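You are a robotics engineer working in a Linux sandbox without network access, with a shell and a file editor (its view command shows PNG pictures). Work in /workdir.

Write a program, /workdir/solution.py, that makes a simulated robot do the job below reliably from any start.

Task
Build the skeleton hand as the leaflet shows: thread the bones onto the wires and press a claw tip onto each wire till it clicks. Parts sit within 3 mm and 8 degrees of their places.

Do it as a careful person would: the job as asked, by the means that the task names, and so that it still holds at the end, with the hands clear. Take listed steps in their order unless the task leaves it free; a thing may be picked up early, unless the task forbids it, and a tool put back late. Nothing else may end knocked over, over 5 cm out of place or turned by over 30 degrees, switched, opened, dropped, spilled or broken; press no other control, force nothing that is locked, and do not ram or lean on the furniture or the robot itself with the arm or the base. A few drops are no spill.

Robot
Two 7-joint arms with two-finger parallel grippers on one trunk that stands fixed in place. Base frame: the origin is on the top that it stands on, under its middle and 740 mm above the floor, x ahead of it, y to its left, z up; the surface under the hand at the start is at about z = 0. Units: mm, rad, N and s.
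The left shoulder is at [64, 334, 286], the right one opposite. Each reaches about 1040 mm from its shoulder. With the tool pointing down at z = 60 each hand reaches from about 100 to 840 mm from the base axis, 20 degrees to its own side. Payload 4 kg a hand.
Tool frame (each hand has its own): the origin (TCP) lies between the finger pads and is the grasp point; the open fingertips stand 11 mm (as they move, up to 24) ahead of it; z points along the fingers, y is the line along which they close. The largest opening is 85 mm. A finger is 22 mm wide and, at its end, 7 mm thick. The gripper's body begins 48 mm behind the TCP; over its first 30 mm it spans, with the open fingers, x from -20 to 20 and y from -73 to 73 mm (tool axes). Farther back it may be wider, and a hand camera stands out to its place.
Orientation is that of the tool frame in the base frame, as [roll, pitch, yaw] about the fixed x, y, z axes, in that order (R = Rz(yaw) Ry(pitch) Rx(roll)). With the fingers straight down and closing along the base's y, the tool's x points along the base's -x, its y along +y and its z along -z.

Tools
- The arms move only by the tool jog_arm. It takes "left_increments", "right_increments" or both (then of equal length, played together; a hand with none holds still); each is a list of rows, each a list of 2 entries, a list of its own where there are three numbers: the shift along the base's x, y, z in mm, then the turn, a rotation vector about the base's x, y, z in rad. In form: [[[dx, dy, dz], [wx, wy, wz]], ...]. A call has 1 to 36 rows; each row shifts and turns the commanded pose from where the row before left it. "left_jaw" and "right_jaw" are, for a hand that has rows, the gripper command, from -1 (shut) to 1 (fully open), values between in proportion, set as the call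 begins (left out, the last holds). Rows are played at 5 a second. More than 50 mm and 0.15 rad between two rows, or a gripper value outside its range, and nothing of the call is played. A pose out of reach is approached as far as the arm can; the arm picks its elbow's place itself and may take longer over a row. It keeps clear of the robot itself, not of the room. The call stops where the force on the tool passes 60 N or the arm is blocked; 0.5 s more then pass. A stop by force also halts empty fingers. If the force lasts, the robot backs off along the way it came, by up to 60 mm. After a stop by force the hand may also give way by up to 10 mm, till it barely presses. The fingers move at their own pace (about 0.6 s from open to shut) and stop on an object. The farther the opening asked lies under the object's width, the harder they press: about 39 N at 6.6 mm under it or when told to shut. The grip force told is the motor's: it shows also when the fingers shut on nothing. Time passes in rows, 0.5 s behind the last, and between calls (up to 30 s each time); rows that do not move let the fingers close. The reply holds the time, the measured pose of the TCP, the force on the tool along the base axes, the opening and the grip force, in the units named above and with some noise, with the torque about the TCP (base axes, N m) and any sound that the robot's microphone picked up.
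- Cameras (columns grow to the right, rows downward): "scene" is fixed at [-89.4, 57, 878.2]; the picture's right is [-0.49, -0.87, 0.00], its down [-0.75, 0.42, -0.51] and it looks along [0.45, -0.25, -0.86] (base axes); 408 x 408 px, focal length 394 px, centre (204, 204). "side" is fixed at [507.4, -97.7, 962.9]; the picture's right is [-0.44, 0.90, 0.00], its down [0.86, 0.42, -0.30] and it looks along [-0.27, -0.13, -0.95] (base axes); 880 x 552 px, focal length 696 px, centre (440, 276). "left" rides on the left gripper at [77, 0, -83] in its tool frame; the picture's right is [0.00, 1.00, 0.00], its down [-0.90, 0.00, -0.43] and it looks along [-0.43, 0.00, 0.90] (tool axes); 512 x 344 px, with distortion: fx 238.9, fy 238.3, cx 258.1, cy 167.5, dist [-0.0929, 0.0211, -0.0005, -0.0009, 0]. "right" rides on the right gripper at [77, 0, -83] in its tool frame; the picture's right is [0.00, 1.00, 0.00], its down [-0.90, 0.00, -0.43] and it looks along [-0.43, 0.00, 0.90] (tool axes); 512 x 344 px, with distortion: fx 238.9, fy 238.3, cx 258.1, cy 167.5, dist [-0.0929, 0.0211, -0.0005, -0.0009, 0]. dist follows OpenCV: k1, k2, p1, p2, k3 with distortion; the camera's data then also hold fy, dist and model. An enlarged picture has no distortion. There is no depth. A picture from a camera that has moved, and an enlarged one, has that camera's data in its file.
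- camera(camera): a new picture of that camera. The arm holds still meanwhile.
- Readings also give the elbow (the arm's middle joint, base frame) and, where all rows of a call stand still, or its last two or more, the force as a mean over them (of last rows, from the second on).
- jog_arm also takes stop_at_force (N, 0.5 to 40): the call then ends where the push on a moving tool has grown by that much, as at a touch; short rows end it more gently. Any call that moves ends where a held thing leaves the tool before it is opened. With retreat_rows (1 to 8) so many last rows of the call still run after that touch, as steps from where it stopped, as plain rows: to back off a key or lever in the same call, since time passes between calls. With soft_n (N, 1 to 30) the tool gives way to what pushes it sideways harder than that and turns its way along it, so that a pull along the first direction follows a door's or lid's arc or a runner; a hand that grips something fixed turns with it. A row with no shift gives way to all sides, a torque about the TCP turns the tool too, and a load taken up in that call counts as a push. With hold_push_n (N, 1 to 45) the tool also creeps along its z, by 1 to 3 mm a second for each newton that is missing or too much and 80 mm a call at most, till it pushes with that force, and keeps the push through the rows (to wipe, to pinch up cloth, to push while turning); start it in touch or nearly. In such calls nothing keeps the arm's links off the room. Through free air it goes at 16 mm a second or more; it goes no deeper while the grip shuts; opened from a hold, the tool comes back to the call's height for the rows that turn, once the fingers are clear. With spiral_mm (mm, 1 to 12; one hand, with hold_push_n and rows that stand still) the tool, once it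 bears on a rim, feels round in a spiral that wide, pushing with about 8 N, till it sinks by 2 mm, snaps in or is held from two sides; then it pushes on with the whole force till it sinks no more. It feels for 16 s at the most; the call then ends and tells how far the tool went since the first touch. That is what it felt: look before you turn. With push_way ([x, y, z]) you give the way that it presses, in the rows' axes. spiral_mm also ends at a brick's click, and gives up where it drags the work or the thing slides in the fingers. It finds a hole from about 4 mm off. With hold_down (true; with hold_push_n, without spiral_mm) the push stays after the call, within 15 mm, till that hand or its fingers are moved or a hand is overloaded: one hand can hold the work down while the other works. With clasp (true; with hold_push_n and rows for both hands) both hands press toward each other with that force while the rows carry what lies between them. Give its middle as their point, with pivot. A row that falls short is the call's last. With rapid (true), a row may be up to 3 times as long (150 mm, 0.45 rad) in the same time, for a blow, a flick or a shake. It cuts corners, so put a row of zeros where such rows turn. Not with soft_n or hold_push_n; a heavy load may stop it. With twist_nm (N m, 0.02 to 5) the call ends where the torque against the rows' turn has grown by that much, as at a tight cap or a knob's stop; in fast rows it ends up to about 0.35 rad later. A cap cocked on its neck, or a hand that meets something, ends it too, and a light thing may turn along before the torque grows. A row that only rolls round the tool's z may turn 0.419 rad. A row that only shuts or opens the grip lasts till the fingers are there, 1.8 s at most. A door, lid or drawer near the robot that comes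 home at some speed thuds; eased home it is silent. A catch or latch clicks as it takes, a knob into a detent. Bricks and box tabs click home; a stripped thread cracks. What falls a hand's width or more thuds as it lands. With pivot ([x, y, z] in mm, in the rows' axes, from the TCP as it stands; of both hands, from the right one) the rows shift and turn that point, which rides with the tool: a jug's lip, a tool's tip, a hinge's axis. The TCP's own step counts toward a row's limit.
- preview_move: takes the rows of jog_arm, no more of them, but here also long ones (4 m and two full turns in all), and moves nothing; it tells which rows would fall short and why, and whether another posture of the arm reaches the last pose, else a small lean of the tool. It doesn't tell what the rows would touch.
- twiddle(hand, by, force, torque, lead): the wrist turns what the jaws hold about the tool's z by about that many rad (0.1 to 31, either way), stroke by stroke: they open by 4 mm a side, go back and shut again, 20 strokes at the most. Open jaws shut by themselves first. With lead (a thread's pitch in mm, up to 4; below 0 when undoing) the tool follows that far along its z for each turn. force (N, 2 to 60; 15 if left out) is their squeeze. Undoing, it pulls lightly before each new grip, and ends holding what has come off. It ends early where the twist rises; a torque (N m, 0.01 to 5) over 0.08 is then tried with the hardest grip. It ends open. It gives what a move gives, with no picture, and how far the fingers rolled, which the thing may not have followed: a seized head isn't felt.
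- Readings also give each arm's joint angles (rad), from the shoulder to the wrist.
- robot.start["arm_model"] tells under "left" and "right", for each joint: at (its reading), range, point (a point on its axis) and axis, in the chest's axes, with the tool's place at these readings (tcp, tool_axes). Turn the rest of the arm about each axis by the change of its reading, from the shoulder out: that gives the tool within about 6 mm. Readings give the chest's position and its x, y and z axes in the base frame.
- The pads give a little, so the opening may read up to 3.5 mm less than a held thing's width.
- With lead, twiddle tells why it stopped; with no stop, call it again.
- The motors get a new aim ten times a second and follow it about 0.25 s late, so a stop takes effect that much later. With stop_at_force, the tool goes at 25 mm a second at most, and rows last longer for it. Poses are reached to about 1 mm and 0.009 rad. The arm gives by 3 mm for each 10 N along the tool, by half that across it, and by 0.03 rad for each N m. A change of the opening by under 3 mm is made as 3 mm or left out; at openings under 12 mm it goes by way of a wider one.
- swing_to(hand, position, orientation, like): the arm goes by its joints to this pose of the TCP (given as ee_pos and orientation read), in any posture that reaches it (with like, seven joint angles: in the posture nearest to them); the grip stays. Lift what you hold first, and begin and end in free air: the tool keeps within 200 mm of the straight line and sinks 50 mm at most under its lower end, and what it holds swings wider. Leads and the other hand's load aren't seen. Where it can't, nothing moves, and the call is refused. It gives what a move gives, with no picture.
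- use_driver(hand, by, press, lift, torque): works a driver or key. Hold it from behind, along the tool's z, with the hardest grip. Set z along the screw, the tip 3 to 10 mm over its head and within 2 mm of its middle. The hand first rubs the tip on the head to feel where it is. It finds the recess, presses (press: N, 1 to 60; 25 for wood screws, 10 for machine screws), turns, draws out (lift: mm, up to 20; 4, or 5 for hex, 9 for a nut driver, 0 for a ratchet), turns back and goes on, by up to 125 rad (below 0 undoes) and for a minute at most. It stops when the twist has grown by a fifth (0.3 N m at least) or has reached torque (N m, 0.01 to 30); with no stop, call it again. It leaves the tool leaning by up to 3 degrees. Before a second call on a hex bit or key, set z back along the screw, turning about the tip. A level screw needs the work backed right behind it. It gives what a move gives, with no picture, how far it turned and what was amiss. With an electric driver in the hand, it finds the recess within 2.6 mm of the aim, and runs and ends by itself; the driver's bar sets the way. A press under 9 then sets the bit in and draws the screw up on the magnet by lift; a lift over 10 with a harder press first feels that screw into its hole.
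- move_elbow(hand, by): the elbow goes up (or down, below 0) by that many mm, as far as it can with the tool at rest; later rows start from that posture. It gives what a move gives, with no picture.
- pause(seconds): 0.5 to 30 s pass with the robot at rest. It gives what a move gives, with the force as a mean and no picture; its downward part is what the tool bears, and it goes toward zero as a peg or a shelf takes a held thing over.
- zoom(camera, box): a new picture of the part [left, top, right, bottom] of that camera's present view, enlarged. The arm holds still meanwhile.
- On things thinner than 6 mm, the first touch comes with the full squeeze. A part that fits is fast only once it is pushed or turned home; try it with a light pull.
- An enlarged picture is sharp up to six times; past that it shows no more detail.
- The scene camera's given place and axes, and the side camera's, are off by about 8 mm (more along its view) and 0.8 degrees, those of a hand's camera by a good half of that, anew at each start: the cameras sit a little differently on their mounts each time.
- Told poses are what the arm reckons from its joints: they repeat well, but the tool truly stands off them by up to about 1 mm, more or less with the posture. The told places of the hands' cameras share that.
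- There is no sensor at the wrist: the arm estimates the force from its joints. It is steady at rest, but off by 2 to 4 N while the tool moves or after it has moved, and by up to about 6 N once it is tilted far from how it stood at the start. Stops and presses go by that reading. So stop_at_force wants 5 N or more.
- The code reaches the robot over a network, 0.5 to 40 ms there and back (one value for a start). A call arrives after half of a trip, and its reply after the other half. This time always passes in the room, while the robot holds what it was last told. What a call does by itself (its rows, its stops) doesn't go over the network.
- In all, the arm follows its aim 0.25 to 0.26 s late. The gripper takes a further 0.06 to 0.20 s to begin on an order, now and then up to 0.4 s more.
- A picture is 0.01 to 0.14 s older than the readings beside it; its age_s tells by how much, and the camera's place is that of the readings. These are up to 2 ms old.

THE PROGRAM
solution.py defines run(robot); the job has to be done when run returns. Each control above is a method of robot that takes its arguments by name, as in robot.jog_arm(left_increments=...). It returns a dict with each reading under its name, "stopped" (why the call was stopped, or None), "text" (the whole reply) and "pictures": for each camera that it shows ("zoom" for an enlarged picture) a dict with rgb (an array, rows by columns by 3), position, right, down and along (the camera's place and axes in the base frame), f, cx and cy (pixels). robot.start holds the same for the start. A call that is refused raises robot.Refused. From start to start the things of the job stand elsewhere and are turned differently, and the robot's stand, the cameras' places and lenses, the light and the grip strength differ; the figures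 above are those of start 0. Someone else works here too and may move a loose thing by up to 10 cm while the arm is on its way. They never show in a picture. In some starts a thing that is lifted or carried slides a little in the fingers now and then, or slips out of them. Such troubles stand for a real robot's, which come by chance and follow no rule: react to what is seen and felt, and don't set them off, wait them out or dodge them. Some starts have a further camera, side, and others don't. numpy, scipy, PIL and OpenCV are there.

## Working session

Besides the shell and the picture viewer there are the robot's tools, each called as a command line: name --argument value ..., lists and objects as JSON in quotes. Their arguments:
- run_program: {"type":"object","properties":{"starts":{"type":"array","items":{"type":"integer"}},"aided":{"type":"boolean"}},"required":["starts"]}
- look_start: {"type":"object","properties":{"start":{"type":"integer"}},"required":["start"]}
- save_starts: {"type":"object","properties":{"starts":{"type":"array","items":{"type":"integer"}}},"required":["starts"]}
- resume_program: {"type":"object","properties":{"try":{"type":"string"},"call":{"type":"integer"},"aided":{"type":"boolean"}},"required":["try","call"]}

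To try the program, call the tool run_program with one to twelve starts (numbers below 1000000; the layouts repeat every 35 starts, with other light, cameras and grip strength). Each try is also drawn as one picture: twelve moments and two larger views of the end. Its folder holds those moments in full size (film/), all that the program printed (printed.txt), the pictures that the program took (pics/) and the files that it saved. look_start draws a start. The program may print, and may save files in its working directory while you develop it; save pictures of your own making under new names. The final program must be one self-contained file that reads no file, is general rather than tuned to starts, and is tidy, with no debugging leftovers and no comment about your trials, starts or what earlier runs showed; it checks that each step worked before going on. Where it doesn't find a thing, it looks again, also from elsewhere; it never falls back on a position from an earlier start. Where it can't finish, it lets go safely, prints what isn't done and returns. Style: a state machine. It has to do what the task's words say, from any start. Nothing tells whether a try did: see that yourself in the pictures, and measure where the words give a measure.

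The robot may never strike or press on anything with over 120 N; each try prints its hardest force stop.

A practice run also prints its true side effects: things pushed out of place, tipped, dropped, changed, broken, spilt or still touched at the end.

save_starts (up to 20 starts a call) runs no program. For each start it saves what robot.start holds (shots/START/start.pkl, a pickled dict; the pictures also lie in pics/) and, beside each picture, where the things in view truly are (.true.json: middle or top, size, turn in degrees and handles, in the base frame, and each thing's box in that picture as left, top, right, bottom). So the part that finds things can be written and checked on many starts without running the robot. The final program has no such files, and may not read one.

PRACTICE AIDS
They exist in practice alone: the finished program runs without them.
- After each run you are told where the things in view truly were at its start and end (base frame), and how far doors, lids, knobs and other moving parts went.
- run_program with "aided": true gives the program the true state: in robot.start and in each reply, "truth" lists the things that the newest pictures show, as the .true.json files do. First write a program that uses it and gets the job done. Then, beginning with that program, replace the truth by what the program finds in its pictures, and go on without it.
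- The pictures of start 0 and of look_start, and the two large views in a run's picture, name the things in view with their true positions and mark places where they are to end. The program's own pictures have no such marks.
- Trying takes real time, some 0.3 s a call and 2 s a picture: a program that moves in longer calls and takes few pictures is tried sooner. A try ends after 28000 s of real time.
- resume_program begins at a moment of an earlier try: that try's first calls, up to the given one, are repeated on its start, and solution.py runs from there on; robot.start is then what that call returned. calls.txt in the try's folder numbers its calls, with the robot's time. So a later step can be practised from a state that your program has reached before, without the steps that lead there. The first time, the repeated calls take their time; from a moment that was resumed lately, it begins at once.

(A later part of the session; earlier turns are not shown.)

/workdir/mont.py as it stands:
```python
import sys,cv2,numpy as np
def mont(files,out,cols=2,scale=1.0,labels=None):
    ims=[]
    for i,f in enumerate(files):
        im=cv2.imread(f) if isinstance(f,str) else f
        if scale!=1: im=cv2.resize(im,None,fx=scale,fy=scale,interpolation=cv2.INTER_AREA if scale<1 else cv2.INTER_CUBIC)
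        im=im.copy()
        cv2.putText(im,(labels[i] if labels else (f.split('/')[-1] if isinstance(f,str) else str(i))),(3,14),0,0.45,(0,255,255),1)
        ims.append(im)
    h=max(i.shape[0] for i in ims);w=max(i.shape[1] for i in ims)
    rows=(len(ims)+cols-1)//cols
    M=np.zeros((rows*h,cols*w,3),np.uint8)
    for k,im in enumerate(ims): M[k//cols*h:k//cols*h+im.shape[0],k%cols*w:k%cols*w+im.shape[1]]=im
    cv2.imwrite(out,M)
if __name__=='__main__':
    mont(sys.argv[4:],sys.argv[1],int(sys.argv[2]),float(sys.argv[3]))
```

run_program --starts '[0]' --aided true

```text
start 0: the program ran to its end; ended at 7 s after 15 calls; force stops 0; side effects: none; picture: runs/003_start0/film.png
truly, at the start (base frame, mm): bony palm middle [297.0, -195.0, 87.0], turned -90.0 degrees; long finger bone middle [217.0, -144.0, 21.0], turned -39.0 degrees; long finger bone middle [207.0, -332.0, 21.0], turned 56.0 degrees; long finger bone middle [415.0, -210.0, 21.0], turned 117.0 degrees; long finger bone middle [340.0, -323.0, 21.0], turned 40.0 degrees; long finger bone middle [380.0, -258.0, 21.0], turned 156.0 degrees; short finger bone middle [210.0, -34.0, 14.0], turned -168.0 degrees; short finger bone middle [199.0, -236.0, 14.0], turned -9.0 degrees; short finger bone middle [454.0, -101.0, 14.0], turned -85.0 degrees; short finger bone middle [222.0, -405.0, 14.0], turned 158.0 degrees; claw tip middle [417.0, -81.0, 7.0], turned 30.0 degrees; claw tip middle [434.0, -169.0, 7.0], turned -82.0 degrees; claw tip middle [299.0, -65.0, 7.0], turned -112.0 degrees; claw tip middle [497.0, -487.0, 7.0], turned -11.0 degrees; claw tip middle [170.0, -394.0, 7.0], turned -159.0 degrees; drying board middle [347.0, -395.0, 10.0], turned -90.0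 degrees
truly, at the end (base frame, mm): bony palm middle [297.0, -195.0, 87.0], turned -90.0 degrees; long finger bone middle [217.0, -144.0, 21.0], turned -39.0 degrees; long finger bone middle [207.0, -332.0, 21.0], turned 56.0 degrees; long finger bone middle [415.0, -210.0, 21.0], turned 117.0 degrees; long finger bone middle [340.0, -323.0, 21.0], turned 40.0 degrees; long finger bone middle [380.0, -258.0, 21.0], turned 156.0 degrees; short finger bone middle [210.0, -34.0, 14.0], turned -168.0 degrees; short finger bone middle [199.0, -236.0, 14.0], turned -9.0 degrees; short finger bone middle [454.0, -101.0, 14.0], turned -85.0 degrees; short finger bone middle [222.0, -405.0, 14.0], turned 158.0 degrees; claw tip middle [417.0, -81.0, 7.0], turned 30.0 degrees; claw tip middle [434.0, -169.0, 7.0], turned -82.0 degrees; claw tip middle [299.0, -65.0, 7.0], turned -112.0 degrees; claw tip middle [497.0, -487.0, 7.0], turned -11.0 degrees; claw tip middle [170.0, -394.0, 7.0], turned -159.0 degrees; drying board middle [347.0, -395.0, 10.0], turned -90.0 degrees
tation', 'left_wrist_force', 'left_wrist_torque', 'left_gripper_width', 'left_grip_force', 'left_joint angles', 'left_elbow', 'right_ee_pos', 'right_orientation', 'right_wrist_force', 'right_wrist_torque', 'right_gripper_width', 'right_grip_force', 'right_joint angles', 'right_elbow', "left joints allow a turn about the tool's z of", 'chest position', 'chest axes', 'truth', 'pictures']
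right [ 400 -300  330] -> [400.5, -300.3, 329.5] [3.14, 0.497, 3.136] None [] 1.34
taken
right [ 380 -240  260] -> [380.2, -240.2, 260.2] [-3.138, 0.604, 3.138] None [] 0.63
1.90 times; it has an f, cx and cy of its own 0.3162577152252197 {'position': array([ 269.5, -239.9,  285. ]), 'right': array([ 3.2e-03,  1.0e+00, -5.0e-04]), 'down': array([ 0.4995, -0.0011,  0.8664]), 'along': array([ 0.8664, -0.0029, -0.4995]), 'f': 453.8, 'cx': 259.7, 'cy': 256.8, 'age_s': 0.025, 'rgb': (346, 512, 3)}
{'position': array([ 269.5, -239.9,  285. ]), 'right': array([2.8e-03, 1.0e+00, 1.0e-04]), 'down': array([ 0.4996, -0.0015,  0.8663]), 'along': array([ 0.8663, -0.0024, -0.4996]), 'f': 214.3, 'cx': 256.9, 'cy': 167.7, 'age_s': 0.031, 'rgb': (346, 512, 3)}
{'position': array([ 269.5, -239.9,  285.1]), 'right': array([2.5e-03, 1.0e+00, 6.0e-04]), 'down': array([ 0.4999, -0.0017,  0.8662]), 'along': array([ 0.8662, -0.0018, -0.4999]), 'f': 1354.1, 'cx': 416.9, 'cy': 388.3, 'age_s': 0.014, 'rgb': (346, 512, 3)}
{'position': array([ 269.8, -239.9,  285.1]), 'right': array([2.4e-03, 1.0e+00, 6.0e-04]), 'down': array([ 0.4998, -0.0017,  0.8661]), 'along': array([ 0.8661, -0.0018, -0.4998]), 'f': 678.6, 'cx': 379.3, 'cy': 194.5, 'age_s': 0.044, 'rgb': (346, 512, 3)}
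{'position': array([-89.4,  57. , 878.2]), 'right': array([-0.4924, -0.8704,  0.    ]), 'down': array([-0.7466,  0.4224, -0.514 ]), 'along': array([ 0.4474, -0.2531, -0.8578]), 'f': 824.0, 'cx': 301.3, 'cy': 390.2, 'age_s': 0.055, 'rgb': (408, 408, 3)}
{'position': array([-89.4,  57. , 878.2]), 'right': array([-0.4924, -0.8704,  0.    ]), 'down': array([-0.7466,  0.4224, -0.514 ]), 'along': array([ 0.4474, -0.2531, -0.8578]), 'f': 1606.9, 'cx': 159.1, 'cy': 159.1, 'age_s': 0.085, 'rgb': (408, 408, 3)}
{'position': array([507.4, -97.7, 962.9]), 'right': array([-0.4365,  0.8997,  0.    ]), 'down': array([ 0.8577,  0.4161, -0.302 ]), 'along': array([-0.2717, -0.1318, -0.9533]), 'f': 1921.1, 'cx': 384.8, 'cy': 44.2, 'age_s': 0.063, 'rgb': (552, 880, 3)}
right [ 200 -195  200] -> [290.4, -216.8, 230.7] [3.141, 0.604, 3.138] None [] 0.87
```

```bash
cd /workdir; ls runs/003_start0 runs/003_start0/*/; cat runs/003_start0/printed.txt; cat runs/003_start0/calls.txt | cut -c1-300
```

```text
runs/003_start0:
calls.txt
film
film.png
pics
printed.txt
solution.py

runs/003_start0/film/:
00_0s.png
01_0s.png
02_0s.png
03_6s.png
04_6s.png
05_6s.png
06_6s.png
07_6s.png
08_6s.png
09_7s.png
10_7s.png
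11_7s.png

runs/003_start0/pics/:
000_left.json
000_left.png
000_right.json
000_right.png
000_scene.json
000_scene.png
000_side.json
000_side.png
003_right.json
003_right.png
006_right.json
006_right.png
007_zoom.json
007_zoom.png
008_zoom.json
008_zoom.png
009_zoom.json
009_zoom.png
010_zoom.json
010_zoom.png
011_zoom.json
011_zoom.png
012_zoom.json
012_zoom.png
013_zoom.json
013_zoom.png
015_right.json
015_right.png
016_zoom.json
016_zoom.png
/workdir/runs/003_start0 ['.link', 'solution.py', 'printed.txt', 'pics'] True 3.13.15 (main, Aug  5 2026, 12:25:43) [GCC 15.3.0] 2
['Refused', 'start']
left [400 150 360] -> [400.3, 149.7, 360.2] [-3.141, 0.0, 3.142] None [] 1.25
time: 2.1
left_ee_pos: [400.3, 149.7, 360.2]
left_orientation: [-3.141, 0.0, 3.142]
left_wrist_force: [0.1, 0.1, -1.1]
left_wrist_torque: [0.0, -0.05, -0.04]
left_gripper_width: 85.1
left_grip_force: 0.1
left_joint angles: [0.578, 0.169, 0.115, 1.499, -0.019, 1.473, 2.679]
left_elbow: [123.0, 295.2, 700.0]
right_ee_pos: [453.2, -600.6, 255.6]
right_orientation: [-3.138, 0.0, -3.138]
right_wrist_force: [1.2, -0.3, 0.3]
right_wrist_torque: [-0.04, 0.2, -0.06]
right_gripper_width: 85.1
right_grip_force: 0.0
right_joint angles: [-0.358, 0.45, 0.377, 1.468, -0.166, 1.253, -2.386]
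right_elbow: [231.1, -400.1, 664.1]
left joints allow a turn about the tool's z of: [0.349, -5.934]
chest position: [0.0, 0.0, 285.6]
chest axes: [[1.0, 0.0, 0.0], [0.0, 1.0, 0.0], [0.0, 0.0, 1.0]]
['stopped', 'text', 'time', 'left_ee_pos', 'left_orientation', 'left_wrist_force', 'left_wrist_torque', 'left_gripper_width', 'left_grip_force', 'left_joint angles', 'left_elbow', 'right_ee_pos', 'right_orientation', 'right_wrist_force', 'right_wrist_torque', 'right_gripper_width', 'right_grip_force', 'right_joint angles', 'right_elbow', "left joints allow a turn about the tool's z of", 'chest position', 'chest axes', 'truth', 'pictures']
right [ 400 -300  330] -> [400.5, -300.3, 329.5] [3.14, 0.497, 3.136] None [] 1.34
taken
right [ 380 -240  260] -> [380.2, -240.2, 260.2] [-3.138, 0.604, 3.138] None [] 0.63
1.90 times; it has an f, cx and cy of its own 0.3162577152252197 {'position': array([ 269.5, -239.9,  285. ]), 'right': array([ 3.2e-03,  1.0e+00, -5.0e-04]), 'down': array([ 0.4995, -0.0011,  0.8664]), 'along': array([ 0.8664, -0.0029, -0.4995]), 'f': 453.8, 'cx': 259.7, 'cy': 256.8, 'age_s': 0.025, 'rgb': (346, 512, 3)}
{'position': array([ 269.5, -239.9,  285. ]), 'right': array([2.8e-03, 1.0e+00, 1.0e-04]), 'down': array([ 0.4996, -0.0015,  0.8663]), 'along': array([ 0.8663, -0.0024, -0.4996]), 'f': 214.3, 'cx': 256.9, 'cy': 167.7, 'age_s': 0.031, 'rgb': (346, 512, 3)}
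{'position': array([ 269.5, -239.9,  285.1]), 'right': array([2.5e-03, 1.0e+00, 6.0e-04]), 'down': array([ 0.4999, -0.0017,  0.8662]), 'along': array([ 0.8662, -0.0018, -0.4999]), 'f': 1354.1, 'cx': 416.9, 'cy': 388.3, 'age_s': 0.014, 'rgb': (346, 512, 3)}
{'position': array([ 269.8, -239.9,  285.1]), 'right': array([2.4e-03, 1.0e+00, 6.0e-04]), 'down': array([ 0.4998, -0.0017,  0.8661]), 'along': array([ 0.8661, -0.0018, -0.4998]), 'f': 678.6, 'cx': 379.3, 'cy': 194.5, 'age_s': 0.044, 'rgb': (346, 512, 3)}
{'position': array([-89.4,  57. , 878.2]), 'right': array([-0.4924, -0.8704,  0.    ]), 'down': array([-0.7466,  0.4224, -0.514 ]), 'along': array([ 0.4474, -0.2531, -0.8578]), 'f': 824.0, 'cx': 301.3, 'cy': 390.2, 'age_s': 0.055, 'rgb': (408, 408, 3)}
{'position': array([-89.4,  57. , 878.2]), 'right': array([-0.4924, -0.8704,  0.    ]), 'down': array([-0.7466,  0.4224, -0.514 ]), 'along': array([ 0.4474, -0.2531, -0.8578]), 'f': 1606.9, 'cx': 159.1, 'cy': 159.1, 'age_s': 0.085, 'rgb': (408, 408, 3)}
{'position': array([507.4, -97.7, 962.9]), 'right': array([-0.4365,  0.8997,  0.    ]), 'down': array([ 0.8577,  0.4161, -0.302 ]), 'along': array([-0.2717, -0.1318, -0.9533]), 'f': 1921.1, 'cx': 384.8, 'cy': 44.2, 'age_s': 0.063, 'rgb': (552, 880, 3)}
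right [ 200 -195  200] -> [290.4, -216.8, 230.7] [3.141, 0.604, 3.138] None [] 0.87
1 2.1 s jog_arm
2 4.4 s jog_arm
3 4.4 s camera
4 5.6 s jog_arm
5 5.6 s camera
6 5.6 s zoom
7 5.7 s zoom
8 5.7 s zoom
9 5.8 s zoom
10 5.8 s zoom
11 5.8 s zoom
12 5.9 s zoom
13 7.2 s jog_arm
14 7.2 s camera
15 7.2 s zoom
```

```bash
cd /workdir; python3 mont.py v/a.png 3 1 runs/003_start0/pics/{003_right,006_right,007_zoom,008_zoom,009_zoom,015_right,016_zoom,011_zoom,012_zoom}.png
```

```text
(no output)
```

View /workdir/v/a.png

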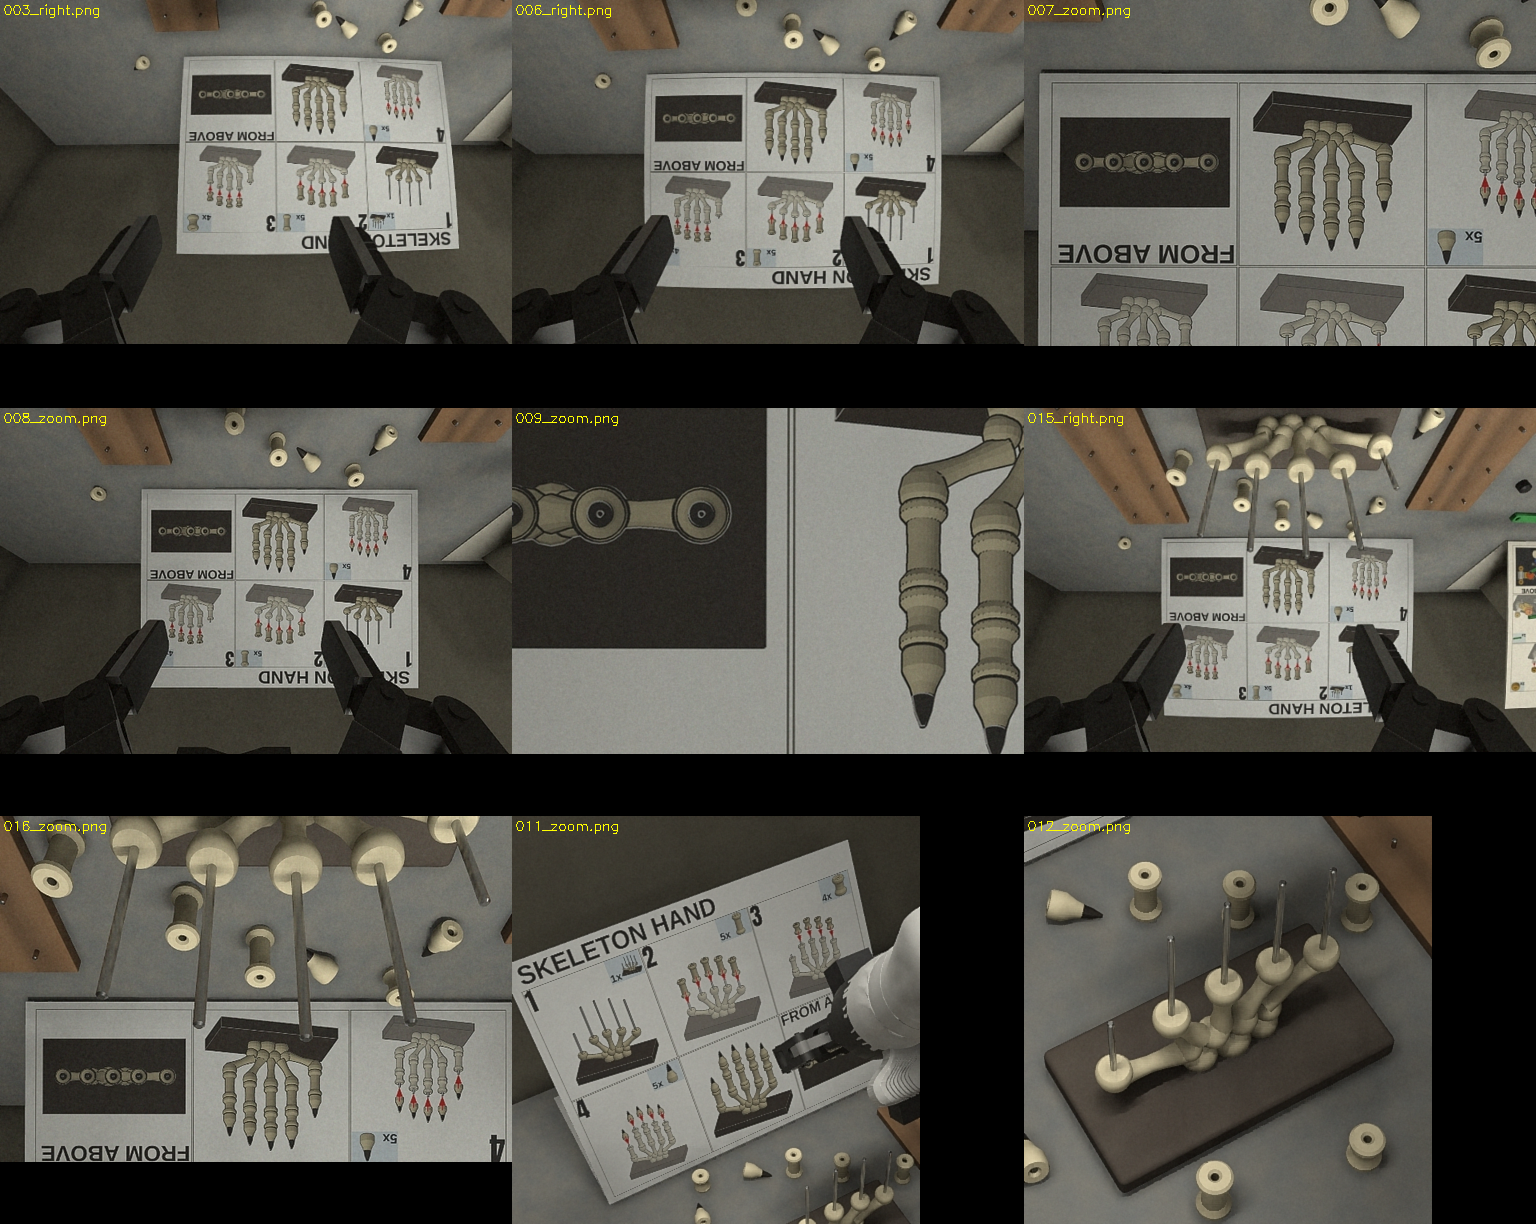

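View /workdir/runs/003_start0/pics/013_zoom.png

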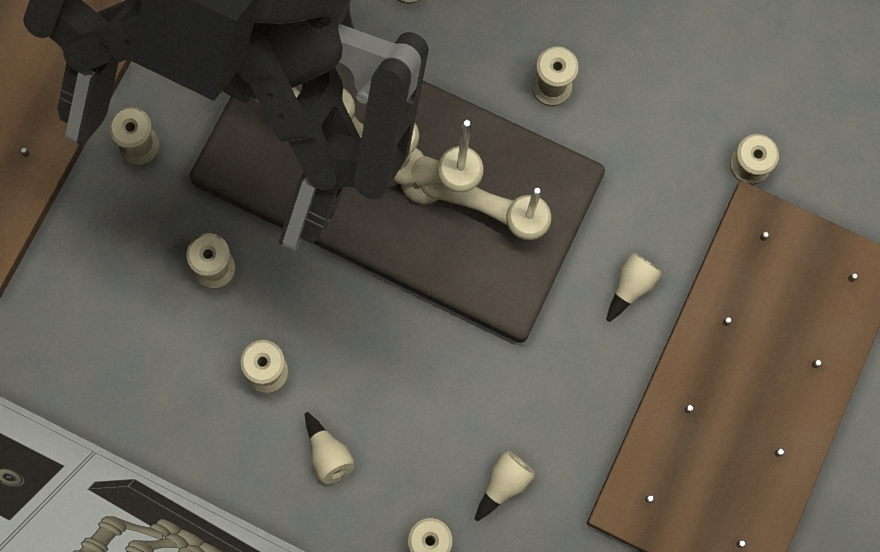

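```bash
cd /workdir; mkdir -p dev; cat > dev/lib.py <<'E'
import numpy as np, os, time, sys, pickle
from scipy.spatial.transform import Rotation as Rot
def pose(r,h): return np.array(r[h+'_ee_pos'],float), Rot.from_euler('xyz',r[h+'_orientation']).as_matrix()
def tool(yaw,tilt=0):
    return Rot.from_euler('z',yaw).as_matrix()@Rot.from_euler('y',tilt).as_matrix()@np.diag([-1.,1,-1])
CAM=np.array([77.,0,-83])
class B:
    def __init__(s,robot):
        s.r=robot; s.last=robot.start; s.log=[]
        s.cmd={h:pose(s.last,h) for h in('left','right')}
    def rows(s,h,p,Rm,step=45):
        p0,R0=s.cmd[h]
        d=np.array(p,float)-p0; w=Rot.from_matrix(Rm@R0.T).as_rotvec()
        n=max(1,int(np.ceil(max(np.linalg.norm(d)/step,np.linalg.norm(w)/0.14))))
        return [[list(d/n),list(w/n)]]*n
    def move(s,h,p,Rm=None,step=45,jaw=None,**kw):
        if Rm is None: Rm=s.cmd[h][1]
        rows=s.rows(h,p,Rm,step)
        t=time.time()
        if jaw is not None: kw[h+'_jaw']=jaw
        s.last=s.r.jog_arm(**{h+'_increments':rows},**kw)
        s.cmd[h]=(np.array(p,float),Rm)
        pp,RR=pose(s.last,h)
        if np.linalg.norm(pp-p)>4 or s.last['stopped']: s.cmd[h]=(pp,RR)
        print(h,np.round(p,1),'->',s.last[h+'_ee_pos'],'dR %.3f'%Rot.from_matrix(RR@Rm.T).magnitude(),s.last['stopped'],'F',s.last[h+'_wrist_force'],'w',s.last[h+'_gripper_width'],s.last[h+'_grip_force'],'q',s.last[h+'_joint angles'],'t',s.last['time'],round(time.time()-t,1),s.extra())
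        return s.last
    def extra(s):
        return [l for l in s.last['text'].split('\n') if not l.startswith(('left','right','time','chest','truth'))]
    def jaw(s,h,w,n=4):
        s.last=s.r.jog_arm(**{h+'_increments':[[[0,0,0],[0,0,0]]]*n,h+'_jaw':float(np.clip(w/42.5-1,-1,1))})
        print('jaw',w,s.last[h+'_gripper_width'],s.last[h+'_grip_force'],s.last[h+'_wrist_force'],s.last['time'],s.extra())
    def pic(s,c,tag=''):
        r=s.r.camera(camera=c); p=r['pictures'][c]; s.keep(r,p,tag,c); return p
    def keep(s,r,p,tag,c):
        s.log.append(dict(tag=tag,cam=c,pic=p,state={k:v for k,v in s.last.items() if k not in('pictures','text')},reply={k:v for k,v in r.items() if k not in('pictures','text')}))
    def zoomat(s,c,X,size,tag=''):
        import cv2
        if c in('left','right'):
            p,R=pose(s.last,c); P=s.r.start['pictures'][c]
            Rc=R@np.array([[0,1,0],[-.903,0,-.43],[-.43,0,.903]]).T; o=p+R@CAM
        else:
            P=s.r.start['pictures'][c]; Rc=np.array([P['right'],P['down'],P['along']]).T; o=P['position']
        x=Rc.T@(np.array(X)-o); u=x[:2]/x[2]; 
        if 'dist' in P: r2=u@u; u=u*(1+P['dist'][0]*r2+P['dist'][1]*r2*r2)
        u=u*P['f']+[P['cx'],P['cy']]; H,W=P['rgb'].shape[:2]; hh=min(size/x[2]*P['f']/2,H/2); hw=hh*W/H
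        u=np.clip(u,[hw,hh],[W-hw,H-hh])
        r=s.r.zoom(camera=c,box=[float(u[0]-hw),float(u[1]-hh),float(u[0]+hw),float(u[1]+hh)]); p=r['pictures']['zoom']; s.keep(r,p,tag,c); return p
    def save(s): pickle.dump(s.log,open('log.pkl','wb'))
E
cat > solution.py <<'E'
import sys; sys.path.insert(0,'/workdir/dev')
from lib import *
def run(robot):
    b=B(robot)
    r=robot.preview_move(right_increments=[[[-250,400,-50],[0,0.6,0]],[[-100,0,-100],[0,0,0]]]); print(r)
    r=robot.preview_move(right_increments=[[[-50,100,-50],[0,0,0]]]); print(r)
    r=robot.preview_move(right_increments=[[[-50,100,-50],[0,0,3.]],[[0,0,0],[0,0,3.]]]); print(r)
    # gripper views: right hand hangs, left looks at it
    b.move('left',[330,60,330],tool(-np.pi/2,-1.1))
    b.move('right',[330,-200,300],tool(0))
    b.pic('left','grip side'); b.zoomat('left',[330,-200,330],160,'grip side')
    b.move('right',[330,-200,300],tool(-np.pi/2))
    b.pic('left','grip back'); b.zoomat('left',[330,-200,330],160,'grip back open')
    for w in (50,30,20,0):
        b.jaw('right',w); b.zoomat('left',[330,-200,330],160,'grip back %d'%w)
    b.move('right',[330,-200,300],tool(0))
    b.zoomat('left',[330,-200,330],160,'grip side shut'); b.zoomat('left',[300,-200,420],330,'grip side shut')
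    b.move('right',[330,-200,300],tool(np.pi/2))
    b.zoomat('left',[330,-200,420],330,'grip front shut')
    b.save()
E
```

```text
(no output)
```

run_program --starts '[0]'

```text
start 0: the program ran to its end; ended at 25 s after 23 calls; force stops 0; side effects: none; picture: runs/004_start0/film.png
truly, at the start (base frame, mm): bony palm middle [297.0, -195.0, 87.0], turned -90.0 degrees; long finger bone middle [217.0, -144.0, 21.0], turned -39.0 degrees; long finger bone middle [207.0, -332.0, 21.0], turned 56.0 degrees; long finger bone middle [415.0, -210.0, 21.0], turned 117.0 degrees; long finger bone middle [340.0, -323.0, 21.0], turned 40.0 degrees; long finger bone middle [380.0, -258.0, 21.0], turned 156.0 degrees; short finger bone middle [210.0, -34.0, 14.0], turned -168.0 degrees; short finger bone middle [199.0, -236.0, 14.0], turned -9.0 degrees; short finger bone middle [454.0, -101.0, 14.0], turned -85.0 degrees; short finger bone middle [222.0, -405.0, 14.0], turned 158.0 degrees; claw tip middle [417.0, -81.0, 7.0], turned 30.0 degrees; claw tip middle [434.0, -169.0, 7.0], turned -82.0 degrees; claw tip middle [299.0, -65.0, 7.0], turned -112.0 degrees; claw tip middle [497.0, -487.0, 7.0], turned -11.0 degrees; claw tip middle [170.0, -394.0, 7.0], turned -159.0 degrees; drying board middle [347.0, -395.0, 10.0], turned -90.0 degrees
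truly, at the end (base frame, mm): bony palm middle [297.0, -195.0, 87.0], turned -90.0 degrees; long finger bone middle [217.0, -144.0, 21.0], turned -39.0 degrees; long finger bone middle [207.0, -332.0, 21.0], turned 56.0 degrees; long finger bone middle [415.0, -210.0, 21.0], turned 117.0 degrees; long finger bone middle [340.0, -323.0, 21.0], turned 40.0 degrees; long finger bone middle [380.0, -258.0, 21.0], turned 156.0 degrees; short finger bone middle [210.0, -34.0, 14.0], turned -168.0 degrees; short finger bone middle [199.0, -236.0, 14.0], turned -9.0 degrees; short finger bone middle [454.0, -101.0, 14.0], turned -85.0 degrees; short finger bone middle [222.0, -405.0, 14.0], turned 158.0 degrees; claw tip middle [417.0, -81.0, 7.0], turned 30.0 degrees; claw tip middle [434.0, -169.0, 7.0], turned -82.0 degrees; claw tip middle [299.0, -65.0, 7.0], turned -112.0 degrees; claw tip middle [497.0, -487.0, 7.0], turned -11.0 degrees; claw tip middle [170.0, -394.0, 7.0], turned -159.0 degrees; leaflet middle [581.0, -200.0, 133.0], turned -90.0 degrees
{'stopped': None, 'text': 'every row is in reach', 'every row is in reach': '', 'pictures': {}}
{'stopped': None, 'text': 'every row is in reach', 'every row is in reach': '', 'pictures': {}}
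{'stopped': None, 'text': 'every row is in reach', 'every row is in reach': '', 'pictures': {}}
left [330  60 330] -> [329.3, 61.0, 330.2] dR 0.008 None F [1.9, -0.1, -0.6] w 85.1 0.0 q [-0.757, 1.431, -2.197, 2.246, 1.122, 0.845, 3.06] t 4.8 2.8 []
right [ 330 -200  300] -> [330.6, -200.3, 299.4] dR 0.004 None F [0.0, -1.7, 2.4] w 85.1 0.0 q [1.78, 0.522, 1.958, 1.915, -0.483, 1.454, -2.848] t 9.7 2.7 []
right [ 330 -200  300] -> [329.6, -201.7, 299.1] dR 0.649 None F [1.7, -0.9, 1.8] w 85.1 0.0 q [1.311, 1.117, 2.379, 1.913, -0.782, 2.049, -3.06] t 12.0 1.3 []
jaw 50 50.1 0.0 [1.5, -0.6, 2.3] 13.8 []
jaw 30 30.0 0.0 [1.4, -0.6, 2.3] 15.6 []
jaw 20 19.9 0.0 [1.4, -0.6, 2.3] 17.1 []
jaw 0 0.0 30.0 [1.4, -0.6, 2.3] 18.7 []
right [ 330 -200  300] -> [329.8, -201.9, 299.3] dR 0.653 None F [2.0, 0.0, 2.0] w 0.0 29.5 q [1.641, 0.705, 2.059, 1.913, -0.611, 1.607, -1.972] t 21.7 2.4 []
right [ 330 -200  300] -> [330.4, -201.5, 298.7] dR 0.655 None F [1.6, -0.9, 4.1] w 0.0 29.6 q [1.967, 0.257, 1.85, 1.913, -0.257, 1.312, -0.956] t 24.7 2.3 []
```

```bash
cd /workdir; ls runs/004_start0/pics/*png | tr '\n' ' '; python3 mont.py v/a.png 3 1 $(ls runs/004_start0/pics/*png | grep -v 000_)
```

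```text
runs/004_start0/pics/000_left.png runs/004_start0/pics/000_right.png runs/004_start0/pics/000_scene.png runs/004_start0/pics/000_side.png runs/004_start0/pics/007_left.png runs/004_start0/pics/008_zoom.png runs/004_start0/pics/010_left.png runs/004_start0/pics/011_zoom.png runs/004_start0/pics/013_zoom.png runs/004_start0/pics/016_zoom.png runs/004_start0/pics/018_zoom.png runs/004_start0/pics/020_zoom.png runs/004_start0/pics/023_zoom.png runs/004_start0/pics/024_zoom.png runs/004_start0/pics/026_zoom.png 
```

View /workdir/v/a.png

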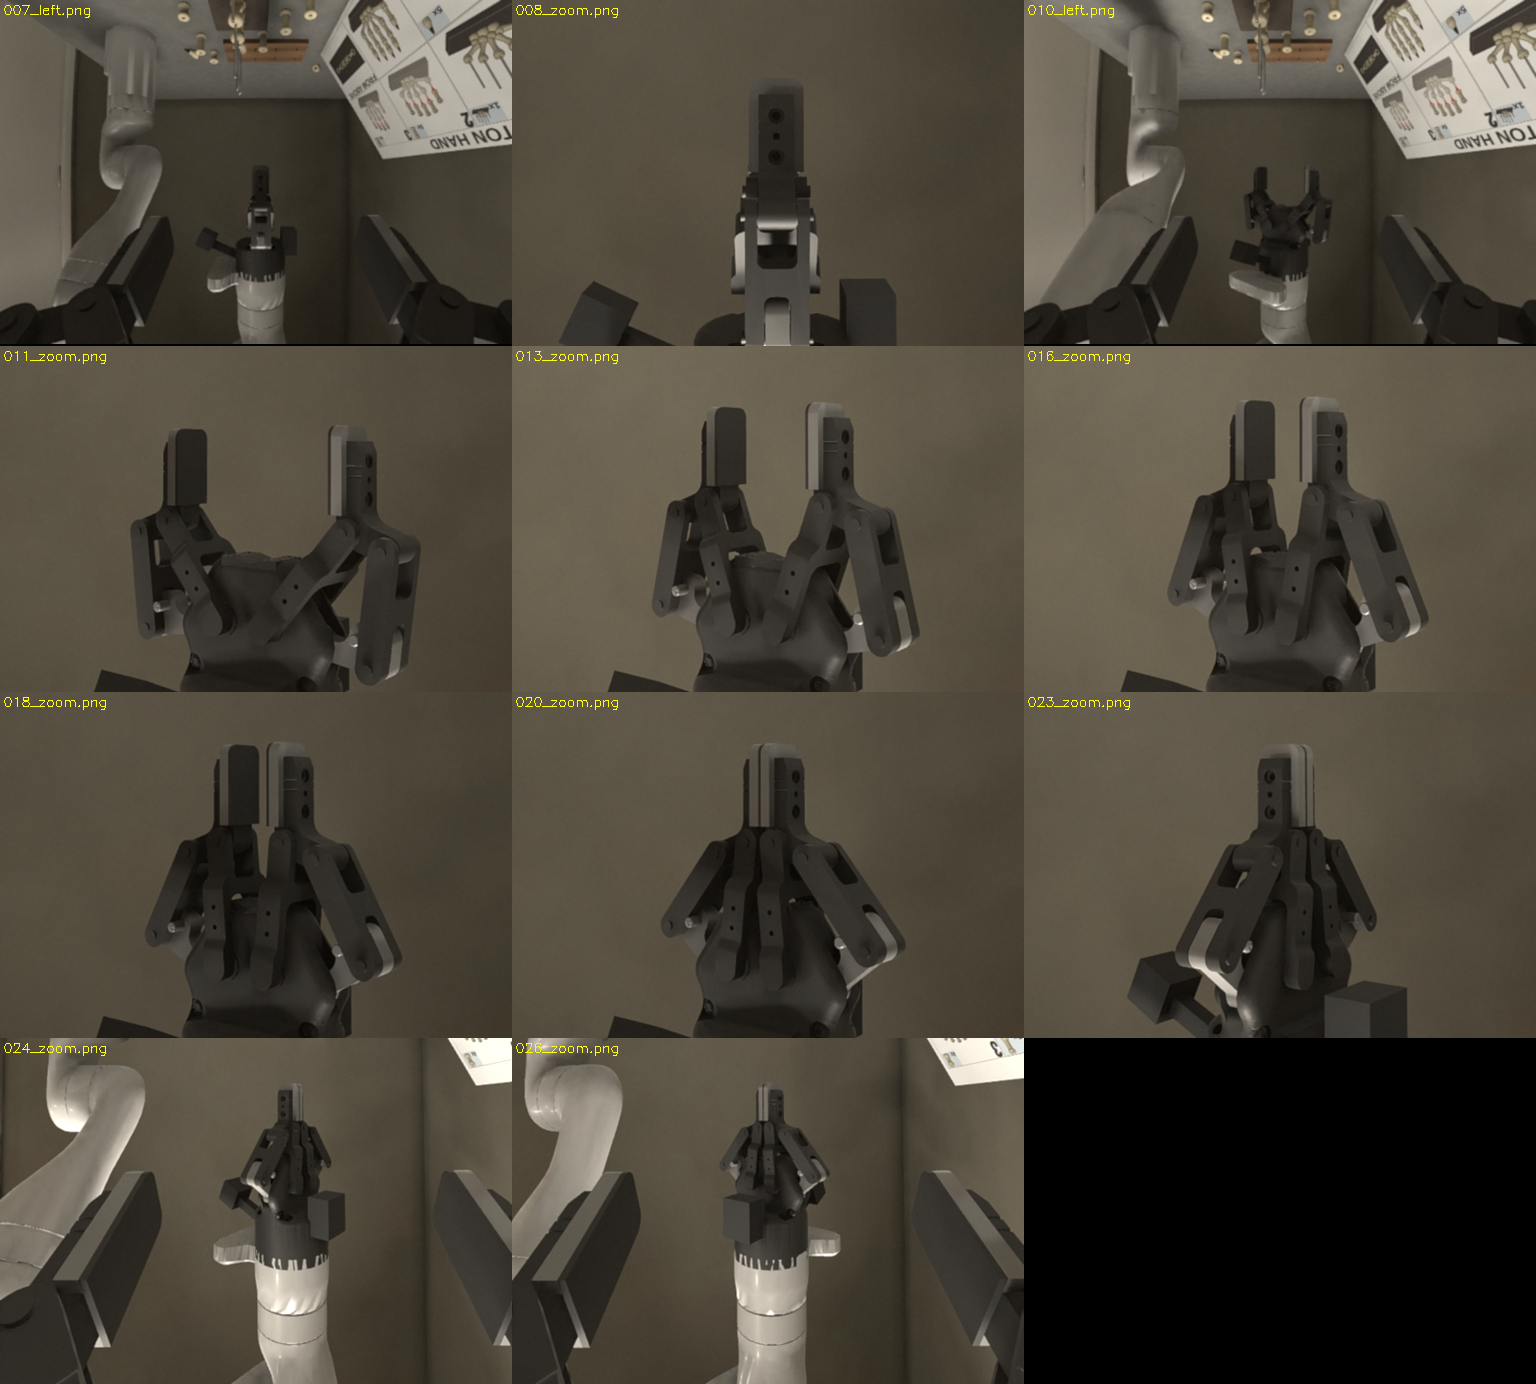

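```bash
cd /workdir; cat > dev/util.py <<'E'
import numpy as np, cv2, pickle
from scipy.spatial.transform import Rotation as Rot
def camR(p): return np.array([p['right'],p['down'],p['along']]).T
def project(p,X):
    x=(np.atleast_2d(X)-p['position'])@camR(p); u=x[:,:2]/x[:,2:]
    if 'dist' in p:
        k=p['dist']; r2=(u**2).sum(1,keepdims=True); u=u*(1+k[0]*r2+k[1]*r2*r2)
    return u*[p['f'],p.get('fy',p['f'])]+[p['cx'],p['cy']]
def rectify(p,o,ex,ey,w,h,s):
    gx,gy=np.meshgrid(np.arange(w*s)/s,np.arange(h*s)/s)
    X=np.array(o,float)+gx.reshape(-1,1)*np.array(ex)+gy.reshape(-1,1)*np.array(ey)
    u=project(p,X).reshape(gx.shape+(2,)).astype(np.float32)-0.5
    return cv2.remap(p['rgb'][:,:,::-1].copy(),u[...,0],u[...,1],cv2.INTER_CUBIC)
def grid(im,x0,y0,s,step,sy=1):
    im=im.copy(); h,w=im.shape[:2]; o=im.copy()
    for k in range(int(np.ceil(x0/step)),int((x0+w/s)/step)+1):
        x=int(round((k*step-x0)*s)); cv2.line(o,(x,0),(x,h),(0,255,0),1); cv2.putText(im,str(k*step),(x+2,10),0,.35,(0,255,255),1);cv2.putText(o,str(k*step),(x+2,10),0,.35,(0,255,255),1)
    for k in range(-100,100):
        y=int(round((k*step-y0)*s*sy))
        if 0<=y<h: cv2.line(o,(0,y),(w,y),(0,255,0),1); cv2.putText(im,str(k*step),(2,y-2),0,.35,(0,255,255),1);cv2.putText(o,str(k*step),(2,y-2),0,.35,(0,255,255),1)
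    return cv2.addWeighted(im,.8,o,.2,0)
E
cat > t.py <<'E'
import sys; sys.path.insert(0,'dev')
from util import *
L=pickle.load(open('runs/004_start0/log.pkl','rb'))
e=L[0]; st=e['state']; p=np.array(st['right_ee_pos']); R=Rot.from_euler('xyz',st['right_orientation']).as_matrix()
ims=[]
for e in (L[0],L[1]):
    im=rectify(e['pic'],p-130*R[:,0]+40*R[:,2],R[:,0],-R[:,2],260,300,3)
    im=(255*(im/255.)**.6).astype(np.uint8)
    ims.append(grid(im,-130,40,3,20,-1))
cv2.imwrite('v/a.png',np.hstack(ims))
E
python3 t.py
```

```text
(no output)
```

View /workdir/v/a.png

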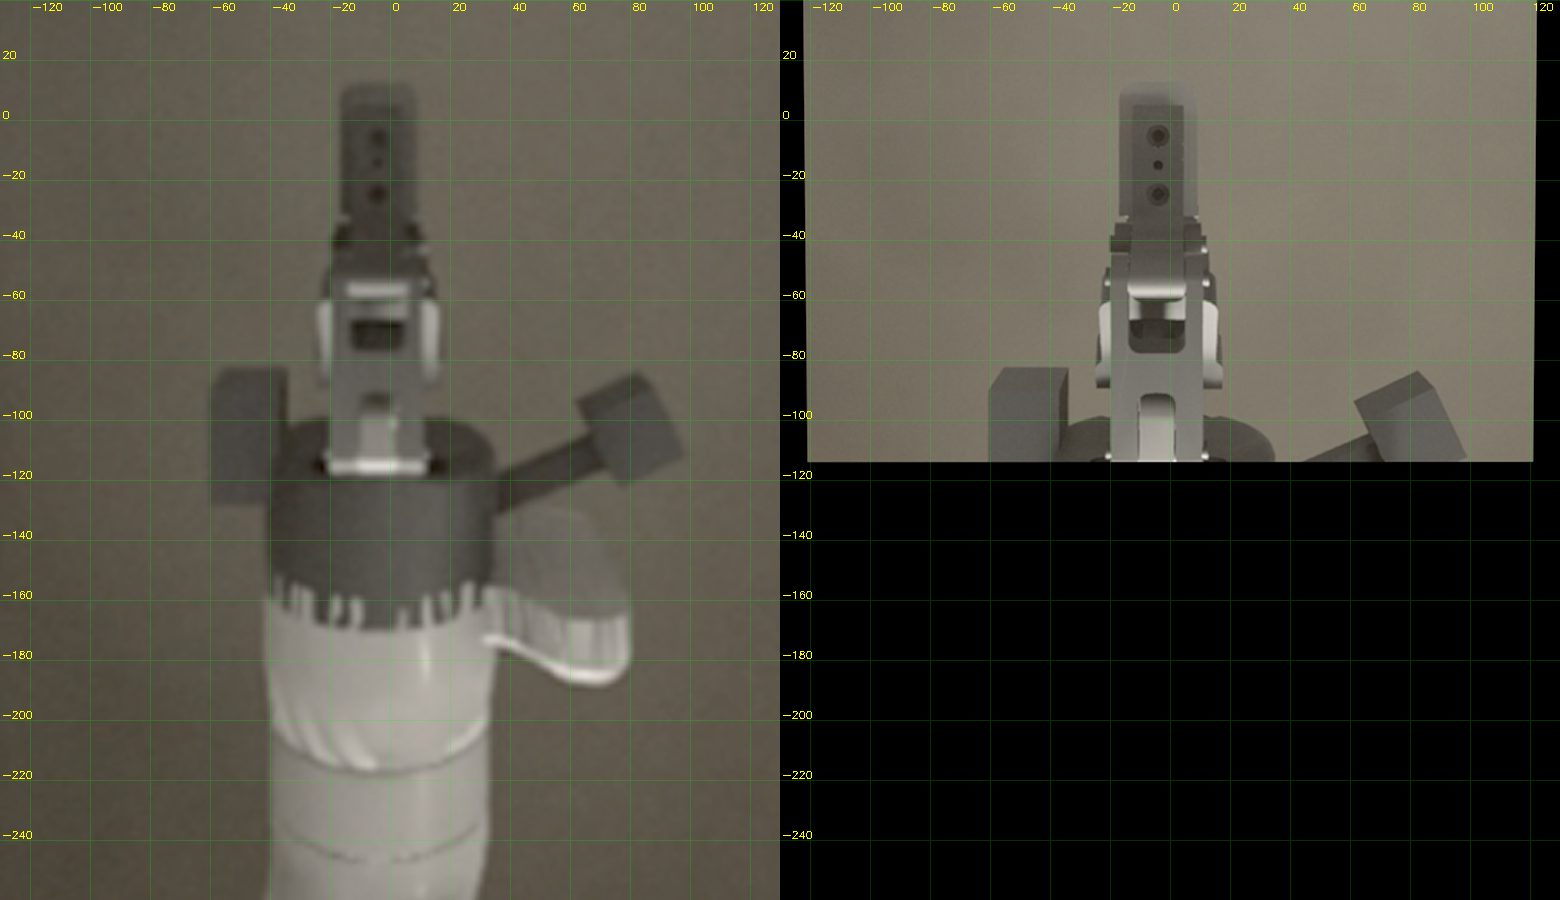

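```bash
cd /workdir; cat >> dev/lib.py <<'E'
RC=np.array([[0,1,0],[-.903,0,-.43],[-.43,0,.903]]).T
def lookat(X,yaw,tilt,dist,up=0.0):
    R=tool(yaw,tilt); Rc=R@RC
    d=Rc@np.array([0,-up,1.]); d/=np.linalg.norm(d)
    return np.array(X)-dist*d-R@CAM,R
E
cat > solution.py <<'E'
import sys; sys.path.insert(0,'/workdir/dev')
from lib import *
def run(robot):
    b=B(robot)
    for X,h in (([317,-36,7],'left'),([419,-71,7],'left'),([153,14,10],'left'),([150,108,10],'left')):
        yaw=0 if X[0]>300 else -1.57
        p,R=lookat(X,yaw,0.444,150)
        b.move(h,[p[0],p[1],250],R); b.move(h,p,R); b.zoomat(h,X,45,'top'); b.move(h,[p[0],p[1],250],R)
    X=[446,-15,21]
    p,R=lookat(X,0,-0.5,140,0.2)
    b.move(h,[p[0],p[1],250],R); b.move(h,p,R); b.zoomat(h,X,55,'obl'); b.move(h,[p[0],p[1],250],R)
    X=[461,140,14]
    p,R=lookat(X,0,-0.5,140,0.2)
    b.move(h,[p[0],p[1],250],R); b.move(h,p,R); b.zoomat(h,X,45,'obl'); b.move(h,[p[0],p[1],250],R)
    X=[461,140,27]
    p,R=lookat(X,0,0.444,140)
    b.move(h,[p[0],p[1],250],R); b.move(h,p,R); b.zoomat(h,X,35,'top'); b.move(h,[p[0],p[1],250],R)
    X=[467,-58,7]
    p,R=lookat(X,0,-0.6,140,0.2)
    b.move(h,[p[0],p[1],250],R); b.move(h,p,R); b.zoomat(h,X,45,'obl'); b.zoomat(h,[419,-71,7],45,'obl'); b.move(h,[p[0],p[1],250],R)
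    b.save()
E
```

```text
(no output)
```

run_program --starts '[8]'

```text
start 8: the program ran to its end; ended at 46 s after 33 calls; force stops 0; side effects: none; picture: runs/005_start8/film.png
truly, at the start (base frame, mm): bony palm middle [227.0, -178.0, 87.0], turned 35.0 degrees; long finger bone middle [446.0, -15.0, 21.0], turned -154.0 degrees; long finger bone middle [459.0, -399.0, 10.0], turned 59.0 degrees; long finger bone middle [153.0, 14.0, 10.0], turned -66.0 degrees; long finger bone middle [260.0, -368.0, 33.0], turned -99.0 degrees; long finger bone middle [385.0, -347.0, 21.0], turned 170.0 degrees; short finger bone middle [461.0, 140.0, 14.0], turned 116.0 degrees; short finger bone middle [414.0, -438.0, 14.0], turned -140.0 degrees; short finger bone middle [150.0, 108.0, 10.0], turned 98.0 degrees; short finger bone middle [474.0, -226.0, 14.0], turned -123.0 degrees; claw tip middle [470.0, -184.0, 7.0], turned -3.0 degrees; claw tip middle [419.0, -71.0, 7.0], turned -122.0 degrees; claw tip middle [467.0, -58.0, 7.0], turned 118.0 degrees; claw tip middle [394.0, -248.0, 7.0], turned -145.0 degrees; claw tip middle [317.0, -36.0, 7.0], turned 156.0 degrees; pin cap middle [419.0, 162.0, 7.0], turned -90.0 degrees
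truly, at the end (base frame, mm): bony palm middle [227.0, -178.0, 87.0], turned 35.0 degrees; long finger bone middle [444.0, -12.0, 21.0], turned -154.0 degrees; long finger bone middle [459.0, -399.0, 10.0], turned 59.0 degrees; long finger bone middle [153.0, 14.0, 10.0], turned -66.0 degrees; long finger bone middle [260.0, -368.0, 33.0], turned -99.0 degrees; long finger bone middle [385.0, -347.0, 21.0], turned 170.0 degrees; short finger bone middle [461.0, 140.0, 14.0], turned 116.0 degrees; short finger bone middle [414.0, -438.0, 14.0], turned -140.0 degrees; short finger bone middle [150.0, 108.0, 10.0], turned 98.0 degrees; short finger bone middle [474.0, -226.0, 14.0], turned -123.0 degrees; claw tip middle [470.0, -184.0, 7.0], turned -3.0 degrees; claw tip middle [419.0, -71.0, 7.0], turned -122.0 degrees; claw tip middle [467.0, -58.0, 7.0], turned 118.0 degrees; claw tip middle [394.0, -248.0, 7.0], turned -145.0 degrees; claw tip middle [317.0, -36.0, 7.0], turned 156.0 degrees; leaflet middle [613.0, -24.0, 133.0], turned -90.0 degrees
-0.3, -0.1] w 85.2 0.1 q [0.899, 0.646, -0.829, 1.457, 0.396, 1.688, 2.939] t 17.2 1.6 []
left [150.   74.2 250. ] -> [149.6, 74.5, 249.5] dR 0.004 None F [-0.3, -1.9, 1.7] w 85.2 0.0 q [0.6, 0.536, -1.103, 1.768, 0.396, 1.588, 2.873] t 18.4 0.8 []
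left [150.   74.2  52. ] -> [149.4, 74.6, 52.7] dR 0.001 None F [-0.1, 0.3, 0.4] w 85.2 0.0 q [0.773, 0.892, -0.871, 1.998, 0.709, 1.136, 2.618] t 20.6 1.4 []
left [150.   74.2 250. ] -> [149.9, 74.0, 250.2] dR 0.001 None F [-0.8, -0.8, 2.2] w 85.2 0.1 q [0.602, 0.539, -1.103, 1.765, 0.396, 1.595, 2.873] t 22.9 1.4 []
left [458.2 -15.  250. ] -> [457.9, -15.3, 250.0] dR 0.003 None F [0.2, -0.8, 0.4] w 85.2 0.1 q [0.543, 0.436, -0.569, 1.702, 0.834, 0.965, 1.639] t 26.2 1.9 []
left [458.2 -15.   87.8] -> [457.7, -15.4, 87.5] dR 0.002 None F [-0.1, -1.7, 1.4] w 85.2 0.0 q [0.702, 0.682, -0.353, 1.904, 1.234, 0.661, 1.147] t 27.6 1.1 []
left [458.2 -15.  250. ] -> [457.7, -15.0, 250.4] dR 0.002 None F [-0.7, -0.3, -0.6] w 85.2 0.1 q [0.543, 0.433, -0.565, 1.703, 0.831, 0.962, 1.644] t 29.0 0.9 []
left [473.2 140.  250. ] -> [473.3, 139.7, 250.1] dR 0.003 None F [-1.5, -0.5, 0.8] w 85.2 0.0 q [0.134, 0.206, -0.569, 2.0, 0.695, 0.677, 1.979] t 31.0 1.2 []
left [473.2 140.   80.8] -> [473.0, 139.4, 81.5] dR 0.003 None F [-0.1, 0.9, 0.6] w 85.2 0.1 q [0.456, 0.553, -0.22, 2.238, 1.728, 0.403, 0.864] t 33.6 1.5 []
left [473.2 140.  250. ] -> [472.4, 139.8, 250.5] dR 0.002 None F [-0.2, 1.2, 1.3] w 85.2 0.0 q [-0.075, 0.253, -0.838, 1.995, 0.801, 0.737, 1.885] t 35.5 1.2 []
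left [494.8 140.  250. ] -> [494.0, 139.8, 250.9] dR 0.002 None F [-0.5, 0.1, 0.7] w 85.2 0.0 q [-0.016, 0.906, -0.887, 0.984, 0.372, 1.84, 2.426] t 37.5 1.4 []
left [494.8 140.   59. ] -> [494.3, 139.2, 59.2] dR 0.006 None F [-2.7, 0.5, 1.6] w 85.2 0.1 q [-0.031, 1.119, -0.803, 1.225, 0.487, 1.435, 2.417] t 39.0 1.2 []
left [494.8 140.  250. ] -> [494.8, 139.8, 250.9] dR 0.003 None F [1.8, -0.2, 0.3] w 85.2 0.1 q [-0.012, 0.902, -0.873, 0.983, 0.365, 1.838, 2.433] t 40.6 1.0 []
left [472.5 -58.  250. ] -> [471.9, -58.5, 250.3] dR 0.004 None F [0.9, -0.1, 2.2] w 85.2 0.0 q [0.609, 0.536, -0.628, 1.628, 1.028, 1.047, 1.47] t 42.7 1.2 []
left [472.5 -58.   74.7] -> [471.6, -58.7, 75.6] dR 0.003 None F [-0.9, -0.2, 0.6] w 85.2 0.1 q [0.728, 0.805, -0.45, 1.812, 1.421, 0.82, 0.969] t 44.0 0.8 []
left [472.5 -58.  250. ] -> [472.5, -58.0, 249.8] dR 0.004 None F [-1.3, -2.0, -0.9] w 85.2 0.0 q [0.597, 0.539, -0.644, 1.63, 1.037, 1.052, 1.464] t 46.1 1.2 []
```

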